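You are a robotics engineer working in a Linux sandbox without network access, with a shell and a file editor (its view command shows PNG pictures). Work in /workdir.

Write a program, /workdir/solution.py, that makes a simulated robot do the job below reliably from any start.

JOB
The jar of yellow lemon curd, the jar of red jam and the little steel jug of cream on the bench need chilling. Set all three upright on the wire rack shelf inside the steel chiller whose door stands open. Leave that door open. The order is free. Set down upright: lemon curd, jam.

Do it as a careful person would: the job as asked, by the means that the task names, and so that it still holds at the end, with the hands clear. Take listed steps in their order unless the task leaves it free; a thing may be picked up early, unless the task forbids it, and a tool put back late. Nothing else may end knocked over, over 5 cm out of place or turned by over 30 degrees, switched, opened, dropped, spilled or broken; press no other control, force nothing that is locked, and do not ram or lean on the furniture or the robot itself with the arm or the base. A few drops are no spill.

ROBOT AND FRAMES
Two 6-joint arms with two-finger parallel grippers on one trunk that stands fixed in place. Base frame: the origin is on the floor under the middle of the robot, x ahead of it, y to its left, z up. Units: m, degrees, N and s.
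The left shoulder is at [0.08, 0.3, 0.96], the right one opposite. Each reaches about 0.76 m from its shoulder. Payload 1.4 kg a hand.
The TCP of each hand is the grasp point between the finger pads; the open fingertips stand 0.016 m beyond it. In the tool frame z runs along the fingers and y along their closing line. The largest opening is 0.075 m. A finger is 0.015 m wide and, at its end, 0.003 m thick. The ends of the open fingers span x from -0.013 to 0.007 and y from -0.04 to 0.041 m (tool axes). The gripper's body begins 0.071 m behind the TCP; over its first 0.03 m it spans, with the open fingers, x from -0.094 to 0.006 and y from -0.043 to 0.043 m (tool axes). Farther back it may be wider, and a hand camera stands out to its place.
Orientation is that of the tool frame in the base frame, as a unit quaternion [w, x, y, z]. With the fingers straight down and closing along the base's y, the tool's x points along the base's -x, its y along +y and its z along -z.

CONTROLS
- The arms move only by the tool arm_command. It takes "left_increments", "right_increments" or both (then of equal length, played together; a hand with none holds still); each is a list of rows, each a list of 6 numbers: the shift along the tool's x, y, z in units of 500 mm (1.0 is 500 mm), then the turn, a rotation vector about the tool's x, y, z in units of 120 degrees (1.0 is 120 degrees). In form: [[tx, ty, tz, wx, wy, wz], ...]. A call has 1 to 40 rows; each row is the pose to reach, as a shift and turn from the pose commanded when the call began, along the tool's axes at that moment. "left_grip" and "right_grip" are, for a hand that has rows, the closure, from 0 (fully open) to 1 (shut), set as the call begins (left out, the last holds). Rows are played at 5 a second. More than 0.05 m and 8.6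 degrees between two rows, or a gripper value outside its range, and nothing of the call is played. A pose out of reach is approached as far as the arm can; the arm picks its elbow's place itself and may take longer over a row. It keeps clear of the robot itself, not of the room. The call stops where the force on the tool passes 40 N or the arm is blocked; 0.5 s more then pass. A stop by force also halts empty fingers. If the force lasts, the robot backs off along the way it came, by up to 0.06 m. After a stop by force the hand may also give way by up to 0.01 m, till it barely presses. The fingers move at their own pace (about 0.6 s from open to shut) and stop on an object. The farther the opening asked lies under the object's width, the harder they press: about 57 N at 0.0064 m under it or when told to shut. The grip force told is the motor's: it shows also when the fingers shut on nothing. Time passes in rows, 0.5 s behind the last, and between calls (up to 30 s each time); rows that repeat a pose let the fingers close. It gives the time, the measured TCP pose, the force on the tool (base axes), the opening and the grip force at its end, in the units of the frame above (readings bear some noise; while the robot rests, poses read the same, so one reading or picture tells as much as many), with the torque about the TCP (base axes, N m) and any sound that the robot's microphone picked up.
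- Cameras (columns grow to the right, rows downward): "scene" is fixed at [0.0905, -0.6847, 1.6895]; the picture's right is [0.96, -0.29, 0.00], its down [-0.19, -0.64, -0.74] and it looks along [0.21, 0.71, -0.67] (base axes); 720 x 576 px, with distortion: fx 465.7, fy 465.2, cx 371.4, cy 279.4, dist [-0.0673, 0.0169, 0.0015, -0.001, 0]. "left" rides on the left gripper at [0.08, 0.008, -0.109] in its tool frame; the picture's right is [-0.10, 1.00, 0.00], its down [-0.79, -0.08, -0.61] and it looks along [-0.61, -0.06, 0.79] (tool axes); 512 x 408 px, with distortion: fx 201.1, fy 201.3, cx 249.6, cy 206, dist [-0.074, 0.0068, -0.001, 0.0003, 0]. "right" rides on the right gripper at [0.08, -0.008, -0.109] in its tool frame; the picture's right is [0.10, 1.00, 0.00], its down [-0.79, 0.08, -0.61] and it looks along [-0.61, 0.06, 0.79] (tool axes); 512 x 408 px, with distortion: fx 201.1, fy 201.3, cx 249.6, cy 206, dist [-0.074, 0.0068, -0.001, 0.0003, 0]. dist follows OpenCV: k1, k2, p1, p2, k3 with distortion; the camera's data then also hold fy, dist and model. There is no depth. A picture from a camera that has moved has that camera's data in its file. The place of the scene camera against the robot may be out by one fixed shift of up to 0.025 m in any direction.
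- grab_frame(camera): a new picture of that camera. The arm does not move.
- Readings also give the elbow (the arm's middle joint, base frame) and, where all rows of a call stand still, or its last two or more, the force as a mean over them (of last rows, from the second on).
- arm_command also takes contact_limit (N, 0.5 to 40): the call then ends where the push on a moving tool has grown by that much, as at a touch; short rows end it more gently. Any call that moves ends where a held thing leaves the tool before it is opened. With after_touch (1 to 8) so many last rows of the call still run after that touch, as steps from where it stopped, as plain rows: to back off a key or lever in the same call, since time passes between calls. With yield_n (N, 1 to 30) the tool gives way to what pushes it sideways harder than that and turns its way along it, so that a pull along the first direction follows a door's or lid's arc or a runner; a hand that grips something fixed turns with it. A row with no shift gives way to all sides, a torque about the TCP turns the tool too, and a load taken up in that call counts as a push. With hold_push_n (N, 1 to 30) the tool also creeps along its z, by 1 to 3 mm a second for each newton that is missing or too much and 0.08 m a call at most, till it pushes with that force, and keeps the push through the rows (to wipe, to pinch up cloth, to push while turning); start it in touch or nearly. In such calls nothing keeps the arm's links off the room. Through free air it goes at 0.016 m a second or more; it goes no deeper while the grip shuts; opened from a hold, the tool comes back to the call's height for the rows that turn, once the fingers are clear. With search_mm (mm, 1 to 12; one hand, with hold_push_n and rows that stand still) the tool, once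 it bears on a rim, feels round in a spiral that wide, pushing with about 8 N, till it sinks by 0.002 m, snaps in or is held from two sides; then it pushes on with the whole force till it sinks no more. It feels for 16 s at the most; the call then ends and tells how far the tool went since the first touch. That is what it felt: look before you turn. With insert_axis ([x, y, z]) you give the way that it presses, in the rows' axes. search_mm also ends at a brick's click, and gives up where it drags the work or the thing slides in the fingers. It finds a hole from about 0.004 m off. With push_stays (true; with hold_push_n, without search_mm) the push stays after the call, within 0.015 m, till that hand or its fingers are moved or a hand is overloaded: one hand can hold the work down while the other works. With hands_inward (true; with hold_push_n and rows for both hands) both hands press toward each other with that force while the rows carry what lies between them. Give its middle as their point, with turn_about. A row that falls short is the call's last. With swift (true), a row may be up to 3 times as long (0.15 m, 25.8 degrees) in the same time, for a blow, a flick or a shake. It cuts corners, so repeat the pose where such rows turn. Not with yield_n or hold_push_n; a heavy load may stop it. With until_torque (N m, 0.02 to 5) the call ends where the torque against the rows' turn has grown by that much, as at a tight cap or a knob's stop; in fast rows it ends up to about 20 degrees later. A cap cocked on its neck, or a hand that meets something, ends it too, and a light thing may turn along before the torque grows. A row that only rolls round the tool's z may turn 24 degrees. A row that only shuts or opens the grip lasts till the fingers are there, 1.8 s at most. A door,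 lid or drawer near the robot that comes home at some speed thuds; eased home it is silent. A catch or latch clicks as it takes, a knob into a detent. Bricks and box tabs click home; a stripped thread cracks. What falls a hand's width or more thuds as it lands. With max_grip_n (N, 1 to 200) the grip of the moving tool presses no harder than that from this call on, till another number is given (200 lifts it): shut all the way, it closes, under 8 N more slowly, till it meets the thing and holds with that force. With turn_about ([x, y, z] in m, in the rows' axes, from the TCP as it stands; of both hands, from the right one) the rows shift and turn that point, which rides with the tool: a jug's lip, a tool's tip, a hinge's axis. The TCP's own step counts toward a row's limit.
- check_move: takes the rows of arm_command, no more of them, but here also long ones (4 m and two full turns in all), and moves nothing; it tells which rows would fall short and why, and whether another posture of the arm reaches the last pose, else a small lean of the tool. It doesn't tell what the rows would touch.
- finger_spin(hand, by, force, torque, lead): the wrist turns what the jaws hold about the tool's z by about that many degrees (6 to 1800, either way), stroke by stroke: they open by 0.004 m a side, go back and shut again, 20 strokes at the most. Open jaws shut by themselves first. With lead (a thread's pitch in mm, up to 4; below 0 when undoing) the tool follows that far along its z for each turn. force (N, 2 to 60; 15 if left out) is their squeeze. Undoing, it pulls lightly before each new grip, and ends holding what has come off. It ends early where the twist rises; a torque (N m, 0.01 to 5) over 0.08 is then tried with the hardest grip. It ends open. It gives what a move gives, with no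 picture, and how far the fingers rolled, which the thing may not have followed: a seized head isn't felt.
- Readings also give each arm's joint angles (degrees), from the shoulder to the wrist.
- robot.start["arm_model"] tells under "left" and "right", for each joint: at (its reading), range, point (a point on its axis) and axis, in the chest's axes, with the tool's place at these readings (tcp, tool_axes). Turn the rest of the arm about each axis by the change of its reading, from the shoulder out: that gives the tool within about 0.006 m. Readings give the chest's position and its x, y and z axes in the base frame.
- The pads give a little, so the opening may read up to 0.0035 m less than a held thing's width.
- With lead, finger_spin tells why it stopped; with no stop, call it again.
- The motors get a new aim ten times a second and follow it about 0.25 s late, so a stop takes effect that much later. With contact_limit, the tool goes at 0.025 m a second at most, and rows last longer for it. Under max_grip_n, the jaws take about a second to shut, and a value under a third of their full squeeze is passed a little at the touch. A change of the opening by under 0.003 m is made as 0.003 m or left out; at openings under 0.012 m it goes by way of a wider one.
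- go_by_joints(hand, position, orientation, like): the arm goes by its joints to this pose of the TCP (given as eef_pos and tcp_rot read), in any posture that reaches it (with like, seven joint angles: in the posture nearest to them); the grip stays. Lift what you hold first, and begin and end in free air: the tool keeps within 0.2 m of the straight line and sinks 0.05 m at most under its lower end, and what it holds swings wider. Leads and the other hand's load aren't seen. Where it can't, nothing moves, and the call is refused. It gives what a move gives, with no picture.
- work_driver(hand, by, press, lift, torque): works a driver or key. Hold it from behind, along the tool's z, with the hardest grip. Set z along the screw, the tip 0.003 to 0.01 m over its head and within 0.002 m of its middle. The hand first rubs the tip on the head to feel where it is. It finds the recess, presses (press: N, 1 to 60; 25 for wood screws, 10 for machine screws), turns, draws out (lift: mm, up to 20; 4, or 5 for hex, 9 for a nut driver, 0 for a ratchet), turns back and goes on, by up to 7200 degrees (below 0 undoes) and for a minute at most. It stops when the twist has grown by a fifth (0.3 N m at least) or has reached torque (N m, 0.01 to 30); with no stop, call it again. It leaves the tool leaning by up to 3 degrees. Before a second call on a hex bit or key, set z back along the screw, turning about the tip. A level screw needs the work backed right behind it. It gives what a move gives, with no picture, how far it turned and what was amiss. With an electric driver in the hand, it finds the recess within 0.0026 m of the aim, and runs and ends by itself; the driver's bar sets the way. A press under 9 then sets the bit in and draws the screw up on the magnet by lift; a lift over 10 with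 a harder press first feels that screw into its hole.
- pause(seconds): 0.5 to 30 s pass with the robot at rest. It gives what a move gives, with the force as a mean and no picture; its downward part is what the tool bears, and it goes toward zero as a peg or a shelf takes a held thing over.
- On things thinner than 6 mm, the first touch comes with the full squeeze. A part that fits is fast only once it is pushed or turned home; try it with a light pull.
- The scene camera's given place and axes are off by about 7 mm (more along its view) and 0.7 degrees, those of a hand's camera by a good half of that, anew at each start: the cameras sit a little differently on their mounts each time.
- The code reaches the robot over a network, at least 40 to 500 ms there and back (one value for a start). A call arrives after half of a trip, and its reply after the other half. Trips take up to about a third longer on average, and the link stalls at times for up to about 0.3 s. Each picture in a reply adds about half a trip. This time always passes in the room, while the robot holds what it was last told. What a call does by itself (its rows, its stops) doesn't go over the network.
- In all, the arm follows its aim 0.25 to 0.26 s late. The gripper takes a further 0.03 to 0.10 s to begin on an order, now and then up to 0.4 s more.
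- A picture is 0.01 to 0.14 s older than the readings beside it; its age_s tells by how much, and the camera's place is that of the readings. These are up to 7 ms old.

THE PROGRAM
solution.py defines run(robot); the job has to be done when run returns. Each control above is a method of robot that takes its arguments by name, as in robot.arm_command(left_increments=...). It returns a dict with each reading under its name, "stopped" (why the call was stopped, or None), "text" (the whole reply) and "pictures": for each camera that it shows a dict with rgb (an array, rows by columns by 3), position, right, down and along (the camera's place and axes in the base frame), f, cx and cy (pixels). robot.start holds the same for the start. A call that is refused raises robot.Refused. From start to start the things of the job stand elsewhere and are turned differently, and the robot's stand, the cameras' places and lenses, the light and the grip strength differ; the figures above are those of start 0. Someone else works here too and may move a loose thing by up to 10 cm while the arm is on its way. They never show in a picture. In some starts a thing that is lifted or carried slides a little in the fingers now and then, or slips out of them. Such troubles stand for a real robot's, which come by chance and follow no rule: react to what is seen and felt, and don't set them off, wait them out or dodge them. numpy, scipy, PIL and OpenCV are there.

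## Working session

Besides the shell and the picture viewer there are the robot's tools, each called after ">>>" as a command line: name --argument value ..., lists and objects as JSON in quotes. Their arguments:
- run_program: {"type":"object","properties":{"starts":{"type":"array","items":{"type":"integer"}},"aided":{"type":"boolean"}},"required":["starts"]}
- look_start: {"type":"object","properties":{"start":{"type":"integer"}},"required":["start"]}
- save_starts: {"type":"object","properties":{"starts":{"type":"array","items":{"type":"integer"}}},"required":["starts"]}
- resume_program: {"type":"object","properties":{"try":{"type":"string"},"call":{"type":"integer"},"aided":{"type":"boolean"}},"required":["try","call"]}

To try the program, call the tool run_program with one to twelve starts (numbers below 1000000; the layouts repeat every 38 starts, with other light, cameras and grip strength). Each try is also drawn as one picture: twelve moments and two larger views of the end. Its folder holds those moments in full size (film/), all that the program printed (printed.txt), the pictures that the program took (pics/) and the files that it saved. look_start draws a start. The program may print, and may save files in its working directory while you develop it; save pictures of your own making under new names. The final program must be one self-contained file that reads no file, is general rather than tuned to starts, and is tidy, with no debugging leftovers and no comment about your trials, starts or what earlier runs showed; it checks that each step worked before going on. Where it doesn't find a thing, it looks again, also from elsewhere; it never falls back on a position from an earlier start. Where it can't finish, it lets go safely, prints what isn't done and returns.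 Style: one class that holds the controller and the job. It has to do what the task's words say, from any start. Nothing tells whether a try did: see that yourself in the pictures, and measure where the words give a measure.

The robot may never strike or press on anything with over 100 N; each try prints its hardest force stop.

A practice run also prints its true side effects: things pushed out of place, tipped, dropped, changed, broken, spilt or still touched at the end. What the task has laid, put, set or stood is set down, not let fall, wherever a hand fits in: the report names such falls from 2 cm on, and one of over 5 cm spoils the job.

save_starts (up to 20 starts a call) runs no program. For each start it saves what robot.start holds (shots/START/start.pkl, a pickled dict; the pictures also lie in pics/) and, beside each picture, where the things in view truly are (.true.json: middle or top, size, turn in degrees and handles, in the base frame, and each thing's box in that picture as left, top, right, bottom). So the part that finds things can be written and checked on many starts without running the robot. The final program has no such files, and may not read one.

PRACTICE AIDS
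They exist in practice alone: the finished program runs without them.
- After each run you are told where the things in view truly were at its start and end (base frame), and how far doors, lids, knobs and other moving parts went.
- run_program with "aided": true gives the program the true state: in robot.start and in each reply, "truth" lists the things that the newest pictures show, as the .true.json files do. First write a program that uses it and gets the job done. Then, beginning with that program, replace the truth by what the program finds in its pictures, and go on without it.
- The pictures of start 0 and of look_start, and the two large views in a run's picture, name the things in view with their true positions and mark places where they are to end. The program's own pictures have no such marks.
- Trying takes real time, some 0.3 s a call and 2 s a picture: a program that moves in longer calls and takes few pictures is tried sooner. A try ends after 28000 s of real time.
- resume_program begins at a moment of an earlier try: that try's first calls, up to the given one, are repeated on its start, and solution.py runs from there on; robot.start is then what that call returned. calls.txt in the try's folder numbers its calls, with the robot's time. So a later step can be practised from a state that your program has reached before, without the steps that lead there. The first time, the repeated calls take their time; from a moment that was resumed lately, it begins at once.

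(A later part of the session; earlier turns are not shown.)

>>> run_program --starts '[1000,1001,1002,1003,1004,1005,1006,1007,1008,1009,1010,1011]' --aided false

```text
start 1000: the program ran to its end; ended at 285 s after 212 calls; force stops 0; side effects: none; picture: runs/056_start1000/film.png
truly, at the start (base frame, m): little milk jug middle [0.521, 0.29, 0.93], turned 96.0 degrees; blast chiller shelf top [0.75, 0.44, 1.06], turned 90.0 degrees; lemon curd jar middle [0.538, 0.41, 0.957], turned -18.0 degrees; strawberry jam jar middle [0.526, 0.123, 0.957], turned 114.0 degrees; right dough roll middle [0.5, -0.133, 0.92], turned 90.0 degrees; small dough roll tray middle [0.5, -0.083, 0.906], turned -90.0 degrees; water jug middle [0.536, -0.497, 0.965], turned -130.0 degrees; left dough roll middle [0.5, -0.033, 0.92], turned 90.0 degrees; blast chiller door middle [0.296, 0.669, 1.105], turned to 90.0 degrees (shut 0.0, open 100.0); prover water dish middle [0.69, -0.24, 0.968], turned 90.0 degrees; dough prover door middle [0.598, -0.151, 1.106], turned to 0.0 degrees (shut 0.0, open 100.0); nutmeg pot middle [0.582, -0.372, 0.567], turned -86.0 degrees; bulk cupboard left door middle [0.478, -0.108, 0.501], turned to 0.0 degrees (shut 0.0, open 100.0)
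truly, at the end (base frame, m): little milk jug middle [0.649, 0.318, 1.09], turned 151.0 degrees; lemon curd jar middle [0.654, 0.439, 1.117], turned -24.0 degrees; strawberry jam jar middle [0.657, 0.568, 1.117], turned 117.0 degrees; right dough roll middle [0.5, -0.133, 0.92], turned 90.0 degrees; small dough roll tray middle [0.5, -0.083, 0.906], turned -90.0 degrees; dough prover door middle [0.598, -0.151, 1.106], turned to 0.0 degrees (shut 0.0, open 100.0); left dough roll middle [0.5, -0.033, 0.92], turned 90.0 degrees; blast chiller door middle [0.296, 0.669, 1.105], turned to 90.0 degrees (shut 0.0, open 100.0); water jug middle [0.536, -0.497, 0.965], turned -130.0 degrees; blast chiller switch middle [0.575, 0.27, 1.346], turned to 0.0 degrees (shut 0.0, open 24.0)
truly, parts that move: blast chiller door turns from 0 (shut) to 100 (open) degrees: 90 at the start, 90 to 90 on the way, 90 at the end; dough prover door turns from 0 (shut) to 100 (open) degrees: 0 at the start, 0 to 0 on the way, 0 at the end; bulk cupboard left door turns from 0 (shut) to 100 (open) degrees: 0 at the start, 0 to 0 on the way, 0 at the end; blast chiller switch turns from 0 (shut) to 24 (open) degrees: 0 at the start, 0 to 0 on the way, 0 at the end; dough prover switch turns from 0 (shut) to 24 (open) degrees: 0 at the start, 0 to 0 on the way, 0 at the end; spare lids drawer slides from 0 (shut) to 420 (open) mm: 0 at the start, 0 to 0 on the way, 0 at the end; mint leaves drawer slides from 0 (shut) to 115 (open) mm: 0 at the start, 0 to 0 on the way, 0 at the end

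start 1001: the program ran to its end; ended at 514 s after 366 calls; force stops 0; side effects: none; picture: runs/056_start1001/film.png
truly, at the start (base frame, m): little milk jug middle [0.363, 0.048, 0.93], turned 37.0 degrees; lemon curd jar middle [0.36, 0.211, 0.957], turned -30.0 degrees; strawberry jam jar middle [0.489, -0.101, 0.957], turned 54.0 degrees; blast chiller door middle [0.146, 0.419, 1.105], turned to 90.0 degrees (shut 0.0, open 100.0); right dough roll middle [0.35, -0.302, 0.92], turned 90.0 degrees; dough prover door middle [0.448, -0.401, 1.106], turned to 0.0 degrees (shut 0.0, open 100.0); small dough roll tray middle [0.35, -0.252, 0.906], turned -90.0 degrees; left dough roll middle [0.35, -0.202, 0.92], turned 90.0 degrees; prover water dish middle [0.54, -0.49, 0.968], turned 90.0 degrees; water jug middle [0.386, -0.747, 0.965], turned -130.0 degrees; spare lids drawer middle [0.474, 0.18, 0.711], slid to 0.0 (shut 0.0, open 0.42); blast chiller switch middle [0.425, 0.02, 1.346], turned to 0.0 degrees (shut 0.0, open 24.0)
truly, at the end (base frame, m): little milk jug middle [0.516, 0.066, 1.09], turned -5.0 degrees; lemon curd jar middle [0.508, 0.313, 1.117], turned 3.0 degrees; strawberry jam jar middle [0.506, 0.189, 1.117], turned 49.0 degrees; blast chiller door middle [0.146, 0.419, 1.105], turned to 90.0 degrees (shut 0.0, open 100.0); right dough roll middle [0.35, -0.302, 0.92], turned 90.0 degrees; left dough roll middle [0.35, -0.202, 0.92], turned 90.0 degrees; small dough roll tray middle [0.35, -0.252, 0.906], turned -90.0 degrees; dough prover door middle [0.448, -0.401, 1.106], turned to 0.0 degrees (shut 0.0, open 100.0); blast chiller switch middle [0.425, 0.02, 1.346], turned to 0.0 degrees (shut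 0.0, open 24.0); prover water dish middle [0.54, -0.49, 0.968], turned 90.0 degrees; spare lids drawer middle [0.474, 0.18, 0.711], slid to 0.0 (shut 0.0, open 0.42)
truly, parts that move: blast chiller door turns from 0 (shut) to 100 (open) degrees: 90 at the start, 90 to 90 on the way, 90 at the end; dough prover door turns from 0 (shut) to 100 (open) degrees: 0 at the start, 0 to 0 on the way, 0 at the end; spare lids drawer slides from 0 (shut) to 420 (open) mm: 0 at the start, 0 to 0 on the way, 0 at the end; blast chiller switch turns from 0 (shut) to 24 (open) degrees: 0 at the start, 0 to 0 on the way, 0 at the end; mint leaves drawer slides from 0 (shut) to 115 (open) mm: 0 at the start, 0 to 0 on the way, 0 at the end; dough prover switch turns from 0 (shut) to 24 (open) degrees: 0 at the start, 0 to 0 on the way, 0 at the end

start 1002: the program ran to its end; ended at 323 s after 283 calls; force stops 0; side effects: none; picture: runs/056_start1002/film.png
truly, at the start (base frame, m): little milk jug middle [0.536, -0.025, 0.93], turned -86.0 degrees; lemon curd jar middle [0.521, 0.218, 0.957], turned 109.0 degrees; strawberry jam jar middle [0.512, -0.13, 0.957], turned -25.0 degrees; small dough roll tray middle [0.5, -0.299, 0.906], turned -90.0 degrees; left dough roll middle [0.5, -0.249, 0.92], turned 90.0 degrees; blast chiller door middle [0.296, 0.569, 1.105], turned to 90.0 degrees (shut 0.0, open 100.0); spare lids drawer middle [0.624, 0.33, 0.711], slid to 0.0 (shut 0.0, open 0.42); dough prover door middle [0.598, -0.251, 1.106], turned to 0.0 degrees (shut 0.0, open 100.0); water jug middle [0.536, -0.597, 0.965], turned -130.0 degrees; prover water dish middle [0.69, -0.34, 0.968], turned 90.0 degrees; bulk cupboard left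 door middle [0.478, -0.208, 0.501], turned to 0.0 degrees (shut 0.0, open 100.0)
truly, at the end (base frame, m): little milk jug middle [0.658, 0.211, 1.09], turned -20.0 degrees; lemon curd jar middle [0.656, 0.34, 1.117], turned 108.0 degrees; strawberry jam jar middle [0.653, 0.467, 1.117], turned -21.0 degrees; blast chiller door middle [0.296, 0.569, 1.105], turned to 90.0 degrees (shut 0.0, open 100.0); left dough roll middle [0.5, -0.249, 0.92], turned 90.0 degrees; small dough roll tray middle [0.5, -0.299, 0.906], turned -90.0 degrees; right dough roll middle [0.5, -0.349, 0.92], turned 90.0 degrees; dough prover door middle [0.598, -0.251, 1.106], turned to 0.0 degrees (shut 0.0, open 100.0); blast chiller switch middle [0.575, 0.17, 1.346], turned to 0.0 degrees (shut 0.0, open 24.0)
truly, parts that move: blast chiller door turns from 0 (shut) to 100 (open) degrees: 90 at the start, 90 to 90 on the way, 90 at the end; spare lids drawer slides from 0 (shut) to 420 (open) mm: 0 at the start, 0 to 0 on the way, 0 at the end; dough prover door turns from 0 (shut) to 100 (open) degrees: 0 at the start, 0 to 0 on the way, 0 at the end; bulk cupboard left door turns from 0 (shut) to 100 (open) degrees: 0 at the start, 0 to 0 on the way, 0 at the end; blast chiller switch turns from 0 (shut) to 24 (open) degrees: 0 at the start, 0 to 0 on the way, 0 at the end; dough prover switch turns from 0 (shut) to 24 (open) degrees: 0 at the start, 0 to 0 on the way, 0 at the end; mint leaves drawer slides from 0 (shut) to 115 (open) mm: 0 at the start, 0 to 0 on the way, 0 at the end
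Trouble: the jam is no longer where it was.

start 1003: the program ran to its end; ended at 256 s after 236 calls; force stops 0; side effects: none; picture: runs/056_start1003/film.png
truly, at the start (base frame, m): little milk jug middle [0.435, -0.19, 0.93], turned 153.0 degrees; blast chiller shelf top [0.7, 0.19, 1.06], turned 90.0 degrees; lemon curd jar middle [0.483, -0.057, 0.957], turned -131.0 degrees; strawberry jam jar middle [0.445, -0.345, 0.957], turned 1.0 degrees; left dough roll middle [0.45, -0.445, 0.92], turned 90.0 degrees; small dough roll tray middle [0.45, -0.495, 0.906], turned -90.0 degrees; blast chiller door middle [0.246, 0.419, 1.105], turned to 90.0 degrees (shut 0.0, open 100.0); right dough roll middle [0.45, -0.545, 0.92], turned 90.0 degrees; spare lids drawer middle [0.574, 0.18, 0.711], slid to 0.0 (shut 0.0, open 0.42); dough prover door middle [0.548, -0.401, 1.106], turned to 0.0 degrees (shut 0.0, open 100.0); prover water dish middle [0.64, -0.49, 0.968], turned 90.0 degrees; bulk cupboard left door middle [0.428, -0.358, 0.501], turned to 0.0 degrees (shut 0.0, open 100.0)
truly, at the end (base frame, m): little milk jug middle [0.595, 0.191, 1.09], turned 159.0 degrees; lemon curd jar middle [0.61, 0.316, 1.117], turned -134.0 degrees; strawberry jam jar middle [0.604, 0.064, 1.117], turned 7.0 degrees; blast chiller door middle [0.246, 0.419, 1.105], turned to 90.0 degrees (shut 0.0, open 100.0); left dough roll middle [0.45, -0.445, 0.92], turned 90.0 degrees; dough prover door middle [0.548, -0.401, 1.106], turned to 0.0 degrees (shut 0.0, open 100.0); small dough roll tray middle [0.45, -0.495, 0.906], turned -90.0 degrees; right dough roll middle [0.45, -0.545, 0.92], turned 90.0 degrees; mint leaves drawer middle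 [0.178, 0.389, 1.462], slid to 0.0 (shut 0.0, open 0.115)
truly, parts that move: blast chiller door turns from 0 (shut) to 100 (open) degrees: 90 at the start, 90 to 90 on the way, 90 at the end; spare lids drawer slides from 0 (shut) to 420 (open) mm: 0 at the start, 0 to 0 on the way, 0 at the end; dough prover door turns from 0 (shut) to 100 (open) degrees: 0 at the start, 0 to 0 on the way, 0 at the end; bulk cupboard left door turns from 0 (shut) to 100 (open) degrees: 0 at the start, 0 to 0 on the way, 0 at the end; mint leaves drawer slides from 0 (shut) to 115 (open) mm: 0 at the start, 0 to 0 on the way, 0 at the end; blast chiller switch turns from 0 (shut) to 24 (open) degrees: 0 at the start, 0 to 0 on the way, 0 at the end; silver pearls drawer slides from 0 (shut) to 115 (open) mm: 0 at the start, 0 to 0 on the way, 0 at the end; dough prover switch turns from 0 (shut) to 24 (open) degrees: 0 at the start, 0 to 0 on the way, 0 at the end

start 1004: the program ran to its end; ended at 286 s after 240 calls; force stops 0; side effects: none; picture: runs/056_start1004/film.png
truly, at the start (base frame, m): little milk jug middle [0.508, 0.285, 0.93], turned -78.0 degrees; blast chiller shelf top [0.75, 0.44, 1.06], turned 90.0 degrees; lemon curd jar middle [0.515, 0.483, 0.957], turned 148.0 degrees; strawberry jam jar middle [0.514, 0.182, 0.957], turned 3.0 degrees; water jug middle [0.536, -0.497, 0.965], turned -130.0 degrees; right dough roll middle [0.5, -0.039, 0.92], turned 90.0 degrees; left dough roll middle [0.5, 0.061, 0.92], turned 90.0 degrees; prover water dish middle [0.69, -0.24, 0.968], turned 90.0 degrees; small dough roll tray middle [0.5, 0.011, 0.906], turned -90.0 degrees; dough prover door middle [0.598, -0.151, 1.106],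 turned to 0.0 degrees (shut 0.0, open 100.0); nutmeg pot middle [0.582, -0.372, 0.567], turned -86.0 degrees; spare lids drawer middle [0.624, 0.43, 0.711], slid to 0.0 (shut 0.0, open 0.42); blast chiller door middle [0.296, 0.669, 1.105], turned to 90.0 degrees (shut 0.0, open 100.0); bulk cupboard left door middle [0.478, -0.108, 0.501], turned to 0.0 degrees (shut 0.0, open 100.0)
truly, at the end (base frame, m): little milk jug middle [0.665, 0.31, 1.09], turned -33.0 degrees; lemon curd jar middle [0.649, 0.571, 1.117], turned 152.0 degrees; strawberry jam jar middle [0.652, 0.444, 1.117], turned 8.0 degrees; left dough roll middle [0.5, 0.061, 0.92], turned 90.0 degrees; dough prover door middle [0.598, -0.151, 1.106], turned to 0.0 degrees (shut 0.0, open 100.0); right dough roll middle [0.5, -0.039, 0.92], turned 90.0 degrees; blast chiller door middle [0.296, 0.669, 1.105], turned to 90.0 degrees (shut 0.0, open 100.0); water jug middle [0.536, -0.497, 0.965], turned -130.0 degrees; small dough roll tray middle [0.5, 0.011, 0.906], turned -90.0 degrees; blast chiller switch middle [0.575, 0.27, 1.346], turned to 0.0 degrees (shut 0.0, open 24.0)
truly, parts that move: dough prover door turns from 0 (shut) to 100 (open) degrees: 0 at the start, 0 to 0 on the way, 0 at the end; spare lids drawer slides from 0 (shut) to 420 (open) mm: 0 at the start, 0 to 0 on the way, 0 at the end; blast chiller door turns from 0 (shut) to 100 (open) degrees: 90 at the start, 90 to 90 on the way, 90 at the end; bulk cupboard left door turns from 0 (shut) to 100 (open) degrees: 0 at the start, 0 to 0 on the way, 0 at the end; blast chiller switch turns from 0 (shut) to 24 (open) degrees: 0 at the start, 0 to 0 on the way, 0 at the end; dough prover switch turns from 0 (shut) to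 24 (open) degrees: 0 at the start, 0 to 0 on the way, 0 at the end; mint leaves drawer slides from 0 (shut) to 115 (open) mm: 0 at the start, 0 to 0 on the way, 0 at the end
Trouble: the jam slipped out of the fingers.

start 1005: the program ran to its end; ended at 241 s after 220 calls; force stops 0; side effects: none; picture: runs/056_start1005/film.png
truly, at the start (base frame, m): little milk jug middle [0.442, 0.082, 0.93], turned -17.0 degrees; blast chiller shelf top [0.65, 0.44, 1.06], turned 90.0 degrees; lemon curd jar middle [0.441, 0.194, 0.957], turned -146.0 degrees; strawberry jam jar middle [0.449, -0.035, 0.957], turned -126.0 degrees; right dough roll middle [0.4, -0.281, 0.92], turned 90.0 degrees; small dough roll tray middle [0.4, -0.231, 0.906], turned -90.0 degrees; water jug middle [0.436, -0.497, 0.965], turned -130.0 degrees; left dough roll middle [0.4, -0.181, 0.92], turned 90.0 degrees; spare lids drawer middle [0.524, 0.43, 0.711], slid to 0.0 (shut 0.0, open 0.42); prover water dish middle [0.59, -0.24, 0.968], turned 90.0 degrees; dough prover door middle [0.498, -0.151, 1.106], turned to 0.0 degrees (shut 0.0, open 100.0); bulk cupboard right door middle [0.378, -0.552, 0.501], turned to 0.0 degrees (shut 0.0, open 100.0); blast chiller door middle [0.196, 0.669, 1.105], turned to 90.0 degrees (shut 0.0, open 100.0)
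truly, at the end (base frame, m): little milk jug middle [0.562, 0.439, 1.09], turned -18.0 degrees; blast chiller shelf top [0.65, 0.44, 1.06], turned 90.0 degrees; lemon curd jar middle [0.555, 0.316, 1.117], turned -152.0 degrees; strawberry jam jar middle [0.556, 0.569, 1.117], turned -123.0 degrees; right dough roll middle [0.4, -0.281, 0.92], turned 90.0 degrees; left dough roll middle [0.4, -0.181, 0.92], turned 90.0 degrees; small dough roll tray middle [0.4, -0.231, 0.906], turned -90.0 degrees; dough prover door middle [0.498, -0.151, 1.106], turned to 0.0 degrees (shut 0.0, open 100.0); water jug middle [0.436, -0.497, 0.965], turned -130.0 degrees; blast chiller switch middle [0.475, 0.27, 1.346], turned to 0.0 degrees (shut 0.0, open 24.0); prover water dish middle [0.59, -0.24, 0.968], turned 90.0 degrees; dough prover switch middle [0.505, -0.31, 1.346], turned to 0.0 degrees (shut 0.0, open 24.0); blast chiller door middle [0.196, 0.669, 1.105], turned to 90.0 degrees (shut 0.0, open 100.0)
truly, parts that move: spare lids drawer slides from 0 (shut) to 420 (open) mm: 0 at the start, 0 to 0 on the way, 0 at the end; dough prover door turns from 0 (shut) to 100 (open) degrees: 0 at the start, 0 to 0 on the way, 0 at the end; bulk cupboard right door turns from 0 (shut) to 100 (open) degrees: 0 at the start, 0 to 0 on the way, 0 at the end; blast chiller door turns from 0 (shut) to 100 (open) degrees: 90 at the start, 90 to 90 on the way, 90 at the end; blast chiller switch turns from 0 (shut) to 24 (open) degrees: 0 at the start, 0 to 0 on the way, 0 at the end; dough prover switch turns from 0 (shut) to 24 (open) degrees: 0 at the start, 0 to 0 on the way, 0 at the end; mint leaves drawer slides from 0 (shut) to 115 (open) mm: 0 at the start, 0 to 0 on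 the way, 0 at the end

start 1006: the program ran to its end; ended at 277 s after 215 calls; force stops 0; side effects: none; picture: runs/056_start1006/film.png
truly, at the start (base frame, m): little milk jug middle [0.456, 0.166, 0.93], turned -61.0 degrees; lemon curd jar middle [0.474, 0.289, 0.957], turned -31.0 degrees; strawberry jam jar middle [0.433, 0.057, 0.957], turned 175.0 degrees; right dough roll middle [0.45, -0.18, 0.92], turned 90.0 degrees; small dough roll tray middle [0.45, -0.13, 0.906], turned -90.0 degrees; left dough roll middle [0.45, -0.08, 0.92], turned 90.0 degrees; blast chiller door middle [0.246, 0.519, 1.105], turned to 90.0 degrees (shut 0.0, open 100.0); spare lids drawer middle [0.574, 0.28, 0.711], slid to 0.0 (shut 0.0, open 0.42); dough prover door middle [0.548, -0.301, 1.106], turned to 0.0 degrees (shut 0.0, open 100.0); prover water dish middle [0.64, -0.39, 0.968], turned 90.0 degrees; water jug middle [0.486, -0.647, 0.965], turned -130.0 degrees; bulk cupboard left door middle [0.428, -0.258, 0.501], turned to 0.0 degrees (shut 0.0, open 100.0)
truly, at the end (base frame, m): little milk jug middle [0.616, 0.284, 1.09], turned -25.0 degrees; lemon curd jar middle [0.607, 0.414, 1.117], turned -28.0 degrees; strawberry jam jar middle [0.604, 0.164, 1.117], turned 175.0 degrees; blast chiller door middle [0.246, 0.519, 1.105], turned to 90.0 degrees (shut 0.0, open 100.0); right dough roll middle [0.45, -0.18, 0.92], turned 90.0 degrees; small dough roll tray middle [0.45, -0.13, 0.906], turned -90.0 degrees; dough prover door middle [0.548, -0.301, 1.106], turned to 0.0 degrees (shut 0.0, open 100.0); left dough roll middle [0.45, -0.08, 0.92], turned 90.0 degrees; blast chiller switch middle [0.525, 0.12, 1.346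], turned to 0.0 degrees (shut 0.0, open 24.0); prover water dish middle [0.64, -0.39, 0.968], turned 90.0 degrees
truly, parts that move: blast chiller door turns from 0 (shut) to 100 (open) degrees: 90 at the start, 90 to 90 on the way, 90 at the end; spare lids drawer slides from 0 (shut) to 420 (open) mm: 0 at the start, 0 to 0 on the way, 0 at the end; dough prover door turns from 0 (shut) to 100 (open) degrees: 0 at the start, 0 to 0 on the way, 0 at the end; bulk cupboard left door turns from 0 (shut) to 100 (open) degrees: 0 at the start, 0 to 0 on the way, 0 at the end; blast chiller switch turns from 0 (shut) to 24 (open) degrees: 0 at the start, 0 to 0 on the way, 0 at the end; mint leaves drawer slides from 0 (shut) to 115 (open) mm: 0 at the start, 0 to 0 on the way, 0 at the end
Trouble: the lemon curd is no longer where it was.

start 1007: the program ran to its end; ended at 267 s after 235 calls; force stops 0; side effects: spilled 6 ml or g; something was spilt; picture: runs/056_start1007/film.png
truly, at the start (base frame, m): little milk jug middle [0.491, 0.218, 0.93], turned 99.0 degrees; lemon curd jar middle [0.501, 0.367, 0.957], turned 147.0 degrees; strawberry jam jar middle [0.495, 0.074, 0.957], turned 92.0 degrees; right dough roll middle [0.5, -0.161, 0.92], turned 90.0 degrees; small dough roll tray middle [0.5, -0.111, 0.906], turned -90.0 degrees; left dough roll middle [0.5, -0.061, 0.92], turned 90.0 degrees; dough prover door middle [0.598, -0.251, 1.106], turned to 0.0 degrees (shut 0.0, open 100.0); prover water dish middle [0.69, -0.34, 0.968], turned 90.0 degrees; water jug middle [0.536, -0.597, 0.965], turned -130.0 degrees; blast chiller door middle [0.296, 0.569, 1.105], turned to 90.0 degrees (shut 0.0, open 100.0);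 spare lids drawer middle [0.624, 0.33, 0.711], slid to 0.0 (shut 0.0, open 0.42); bulk cupboard left door middle [0.478, -0.208, 0.501], turned to 0.0 degrees (shut 0.0, open 100.0)
truly, at the end (base frame, m): little milk jug middle [0.642, 0.211, 1.09], turned -168.0 degrees; lemon curd jar middle [0.647, 0.466, 1.117], turned 153.0 degrees; strawberry jam jar middle [0.651, 0.339, 1.117], turned 97.0 degrees; blast chiller door middle [0.296, 0.569, 1.105], turned to 90.0 degrees (shut 0.0, open 100.0); right dough roll middle [0.5, -0.161, 0.92], turned 90.0 degrees; small dough roll tray middle [0.5, -0.111, 0.906], turned -90.0 degrees; dough prover door middle [0.598, -0.251, 1.106], turned to 0.0 degrees (shut 0.0, open 100.0); left dough roll middle [0.5, -0.061, 0.92], turned 90.0 degrees; blast chiller switch middle [0.575, 0.17, 1.346], turned to 0.0 degrees (shut 0.0, open 24.0)
truly, parts that move: dough prover door turns from 0 (shut) to 100 (open) degrees: 0 at the start, 0 to 0 on the way, 0 at the end; blast chiller door turns from 0 (shut) to 100 (open) degrees: 90 at the start, 90 to 90 on the way, 90 at the end; spare lids drawer slides from 0 (shut) to 420 (open) mm: 0 at the start, 0 to 0 on the way, 0 at the end; bulk cupboard left door turns from 0 (shut) to 100 (open) degrees: 0 at the start, 0 to 0 on the way, 0 at the end; blast chiller switch turns from 0 (shut) to 24 (open) degrees: 0 at the start, 0 to 0 on the way, 0 at the end; mint leaves drawer slides from 0 (shut) to 115 (open) mm: 0 at the start, 0 to 0 on the way, 0 at the end
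Trouble: the jug slipped out of the fingers.

start 1008: the program ran to its end; ended at 344 s after 246 calls; force stops 0; side effects: none; picture: runs/056_start1008/film.png
truly, at the start (base frame, m): little milk jug middle [0.466, -0.146, 0.93], turned 169.0 degrees; lemon curd jar middle [0.475, 0.037, 0.957], turned 109.0 degrees; strawberry jam jar middle [0.497, -0.267, 0.957], turned -36.0 degrees; left dough roll middle [0.45, -0.399, 0.92], turned 90.0 degrees; small dough roll tray middle [0.45, -0.449, 0.906], turned -90.0 degrees; right dough roll middle [0.45, -0.499, 0.92], turned 90.0 degrees; blast chiller door middle [0.246, 0.419, 1.105], turned to 90.0 degrees (shut 0.0, open 100.0); spare lids drawer middle [0.574, 0.18, 0.711], slid to 0.0 (shut 0.0, open 0.42); dough prover door middle [0.548, -0.401, 1.106], turned to 0.0 degrees (shut 0.0, open 100.0); prover water dish middle [0.64, -0.49, 0.968], turned 90.0 degrees; bulk cupboard left door middle [0.428, -0.358, 0.501], turned to 0.0 degrees (shut 0.0, open 100.0)
truly, at the end (base frame, m): little milk jug middle [0.589, 0.313, 1.09], turned 179.0 degrees; lemon curd jar middle [0.606, 0.189, 1.117], turned 93.0 degrees; strawberry jam jar middle [0.607, 0.064, 1.117], turned -31.0 degrees; blast chiller door middle [0.246, 0.419, 1.105], turned to 90.0 degrees (shut 0.0, open 100.0); left dough roll middle [0.45, -0.399, 0.92], turned 90.0 degrees; small dough roll tray middle [0.45, -0.449, 0.906], turned -90.0 degrees; dough prover door middle [0.548, -0.401, 1.106], turned to 0.0 degrees (shut 0.0, open 100.0); right dough roll middle [0.45, -0.499, 0.92], turned 90.0 degrees; mint leaves drawer middle [0.178, 0.389, 1.462], slid to 0.0 (shut 0.0, open 0.115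)
truly, parts that move: blast chiller door turns from 0 (shut) to 100 (open) degrees: 90 at the start, 90 to 90 on the way, 90 at the end; spare lids drawer slides from 0 (shut) to 420 (open) mm: 0 at the start, 0 to 0 on the way, 0 at the end; dough prover door turns from 0 (shut) to 100 (open) degrees: 0 at the start, 0 to 0 on the way, 0 at the end; bulk cupboard left door turns from 0 (shut) to 100 (open) degrees: 0 at the start, 0 to 0 on the way, 0 at the end; mint leaves drawer slides from 0 (shut) to 115 (open) mm: 0 at the start, 0 to 0 on the way, 0 at the end; blast chiller switch turns from 0 (shut) to 24 (open) degrees: 0 at the start, 0 to 0 on the way, 0 at the end; dough prover switch turns from 0 (shut) to 24 (open) degrees: 0 at the start, 0 to 0 on the way, 0 at the end
Trouble: the lemon curd is no longer where it was.

start 1009: the program ran to its end; ended at 680 s after 419 calls; force stops 0; side effects: preserve tipped; preserve on the floor; preserve was dropped, not set down; picture: runs/056_start1009/film.png
truly, at the start (base frame, m): little milk jug middle [0.197, 0.512, 0.93], turned 61.0 degrees; lemon curd jar middle [0.024, 0.684, 0.957], turned -154.0 degrees; strawberry jam jar middle [0.312, 0.462, 0.957], turned -112.0 degrees; blast chiller switch middle [0.216, 0.598, 1.346], turned to 0.0 degrees (shut 0.0, open 24.0); left dough roll middle [0.364, 0.343, 0.92], turned 135.0 degrees; spare lids drawer middle [0.137, 0.746, 0.711], slid to 0.0 (shut 0.0, open 0.42); blast chiller door middle [-0.264, 0.682, 1.105], turned to 90.0 degrees (shut 0.0, open 100.0); small dough roll tray middle [0.4, 0.308, 0.906], turned -45.0 degrees; right dough roll middle [0.435, 0.272, 0.92], turned 135.0 degrees
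truly, at the end (base frame, m): little milk jug middle [0.244, 0.698, 1.09], turned 48.0 degrees; blast chiller shelf top [0.219, 0.841, 1.06], turned 135.0 degrees; lemon curd jar middle [0.06, 0.868, 1.117], turned -163.0 degrees; left dough roll middle [0.364, 0.343, 0.92], turned 135.0 degrees; small dough roll tray middle [0.4, 0.308, 0.906], turned -45.0 degrees; blast chiller switch middle [0.216, 0.598, 1.346], turned to 0.0 degrees (shut 0.0, open 24.0); right dough roll middle [0.435, 0.272, 0.92], turned 135.0 degrees; dough prover door middle [0.53, 0.316, 1.106], turned to 0.0 degrees (shut 0.0, open 100.0)
truly, parts that move: blast chiller switch turns from 0 (shut) to 24 (open) degrees: 0 at the start, 0 to 0 on the way, 0 at the end; spare lids drawer slides from 0 (shut) to 420 (open) mm: 0 at the start, 0 to 0 on the way, 0 at the end; blast chiller door turns from 0 (shut) to 100 (open) degrees: 90 at the start, 90 to 90 on the way, 90 at the end; dough prover door turns from 0 (shut) to 100 (open) degrees: 0 at the start, 0 to 0 on the way, 0 at the end; mint leaves drawer slides from 0 (shut) to 115 (open) mm: 0 at the start, 0 to 0 on the way, 0 at the end; dough prover switch turns from 0 (shut) to 24 (open) degrees: 0 at the start, 0 to 0 on the way, 0 at the end
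Trouble: the jam slipped out of the fingers.
Trouble: the jam slipped out of the fingers.
Not done: the jam has not been seen to stand on the rack.

start 1010: the program ran to its end; ended at 338 s after 234 calls; force stops 0; side effects: none; picture: runs/056_start1010/film.png
truly, at the start (base frame, m): little milk jug middle [0.482, -0.134, 0.93], turned -144.0 degrees; lemon curd jar middle [0.443, 0.002, 0.957], turned 35.0 degrees; strawberry jam jar middle [0.465, -0.248, 0.957], turned 140.0 degrees; left dough roll middle [0.45, -0.388, 0.92], turned 90.0 degrees; small dough roll tray middle [0.45, -0.438, 0.906], turned -90.0 degrees; right dough roll middle [0.45, -0.488, 0.92], turned 90.0 degrees; blast chiller door middle [0.246, 0.419, 1.105], turned to 90.0 degrees (shut 0.0, open 100.0); spare lids drawer middle [0.574, 0.18, 0.711], slid to 0.0 (shut 0.0, open 0.42); dough prover door middle [0.548, -0.401, 1.106], turned to 0.0 degrees (shut 0.0, open 100.0); prover water dish middle [0.64, -0.49, 0.968], turned 90.0 degrees; bulk cupboard left door middle [0.428, -0.358, 0.501], turned to 0.0 degrees (shut 0.0, open 100.0)
truly, at the end (base frame, m): little milk jug middle [0.597, 0.062, 1.09], turned -153.0 degrees; lemon curd jar middle [0.6, 0.194, 1.117], turned 17.0 degrees; strawberry jam jar middle [0.605, 0.314, 1.117], turned 173.0 degrees; blast chiller door middle [0.246, 0.419, 1.105], turned to 90.0 degrees (shut 0.0, open 100.0); left dough roll middle [0.45, -0.388, 0.92], turned 90.0 degrees; small dough roll tray middle [0.45, -0.438, 0.906], turned -90.0 degrees; dough prover door middle [0.548, -0.401, 1.106], turned to 0.0 degrees (shut 0.0, open 100.0); right dough roll middle [0.45, -0.488, 0.92], turned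 90.0 degrees; mint leaves drawer middle [0.178, 0.389, 1.462], slid to 0.0 (shut 0.0, open 0.115); blast chiller switch middle [0.525, 0.02, 1.346], turned to 0.0 degrees (shut 0.0, open 24.0)
truly, parts that move: blast chiller door turns from 0 (shut) to 100 (open) degrees: 90 at the start, 90 to 90 on the way, 90 at the end; spare lids drawer slides from 0 (shut) to 420 (open) mm: 0 at the start, 0 to 0 on the way, 0 at the end; dough prover door turns from 0 (shut) to 100 (open) degrees: 0 at the start, 0 to 0 on the way, 0 at the end; bulk cupboard left door turns from 0 (shut) to 100 (open) degrees: 0 at the start, 0 to 0 on the way, 0 at the end; mint leaves drawer slides from 0 (shut) to 115 (open) mm: 0 at the start, 0 to 0 on the way, 0 at the end; blast chiller switch turns from 0 (shut) to 24 (open) degrees: 0 at the start, 0 to 0 on the way, 0 at the end; dough prover switch turns from 0 (shut) to 24 (open) degrees: 0 at the start, 0 to 0 on the way, 0 at the end; silver pearls drawer slides from 0 (shut) to 115 (open) mm: 0 at the start, 0 to 0 on the way, 0 at the end

start 1011: the program ran to its end; ended at 258 s after 225 calls; force stops 0; side effects: none; picture: runs/056_start1011/film.png
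truly, at the start (base frame, m): little milk jug middle [0.525, -0.084, 0.93], turned -140.0 degrees; blast chiller shelf top [0.75, 0.34, 1.06], turned 90.0 degrees; lemon curd jar middle [0.494, 0.152, 0.957], turned -137.0 degrees; strawberry jam jar middle [0.489, -0.195, 0.957], turned -62.0 degrees; left dough roll middle [0.5, -0.313, 0.92], turned 90.0 degrees; small dough roll tray middle [0.5, -0.363, 0.906], turned -90.0 degrees; right dough roll middle [0.5, -0.413, 0.92], turned 90.0 degrees; spare lids drawer middle [0.624, 0.33, 0.711], slid to 0.0 (shut 0.0, open 0.42); dough prover door middle [0.598, -0.251, 1.106], turned to 0.0 degrees (shut 0.0, open 100.0); prover water dish middle [0.69, -0.34, 0.968], turned 90.0 degrees; water jug middle [0.536, -0.597, 0.965], turned -130.0 degrees; blast chiller door middle [0.296, 0.569, 1.105], turned to 90.0 degrees (shut 0.0, open 100.0); bulk cupboard left door middle [0.478, -0.208, 0.501], turned to 0.0 degrees (shut 0.0, open 100.0)
truly, at the end (base frame, m): little milk jug middle [0.648, 0.336, 1.09], turned -157.0 degrees; lemon curd jar middle [0.65, 0.212, 1.117], turned -137.0 degrees; strawberry jam jar middle [0.659, 0.46, 1.117], turned -42.0 degrees; blast chiller door middle [0.296, 0.569, 1.105], turned to 90.0 degrees (shut 0.0, open 100.0); left dough roll middle [0.5, -0.313, 0.92], turned 90.0 degrees; small dough roll tray middle [0.5, -0.363, 0.906], turned -90.0 degrees; right dough roll middle [0.5, -0.413, 0.92], turned 90.0 degrees; dough prover door middle [0.598, -0.251, 1.106], turned to 0.0 degrees (shut 0.0, open 100.0); blast chiller switch middle [0.575, 0.17, 1.346], turned to 0.0 degrees (shut 0.0, open 24.0)
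truly, parts that move: spare lids drawer slides from 0 (shut) to 420 (open) mm: 0 at the start, 0 to 0 on the way, 0 at the end; dough prover door turns from 0 (shut) to 100 (open) degrees: 0 at the start, 0 to 0 on the way, 0 at the end; blast chiller door turns from 0 (shut) to 100 (open) degrees: 90 at the start, 90 to 90 on the way, 90 at the end; bulk cupboard left door turns from 0 (shut) to 100 (open) degrees: 0 at the start, 0 to 0 on the way, 0 at the end; blast chiller switch turns from 0 (shut) to 24 (open) degrees: 0 at the start, 0 to 0 on the way, 0 at the end; dough prover switch turns from 0 (shut) to 24 (open) degrees: 0 at the start, 0 to 0 on the way, 0 at the end; mint leaves drawer slides from 0 (shut) to 115 (open) mm: 0 at the start, 0 to 0 on the way, 0 at the end; silver pearls drawer slides from 0 (shut) to 115 (open) mm: 0 at the start, 0 to 0 on the way, 0 at the end
```

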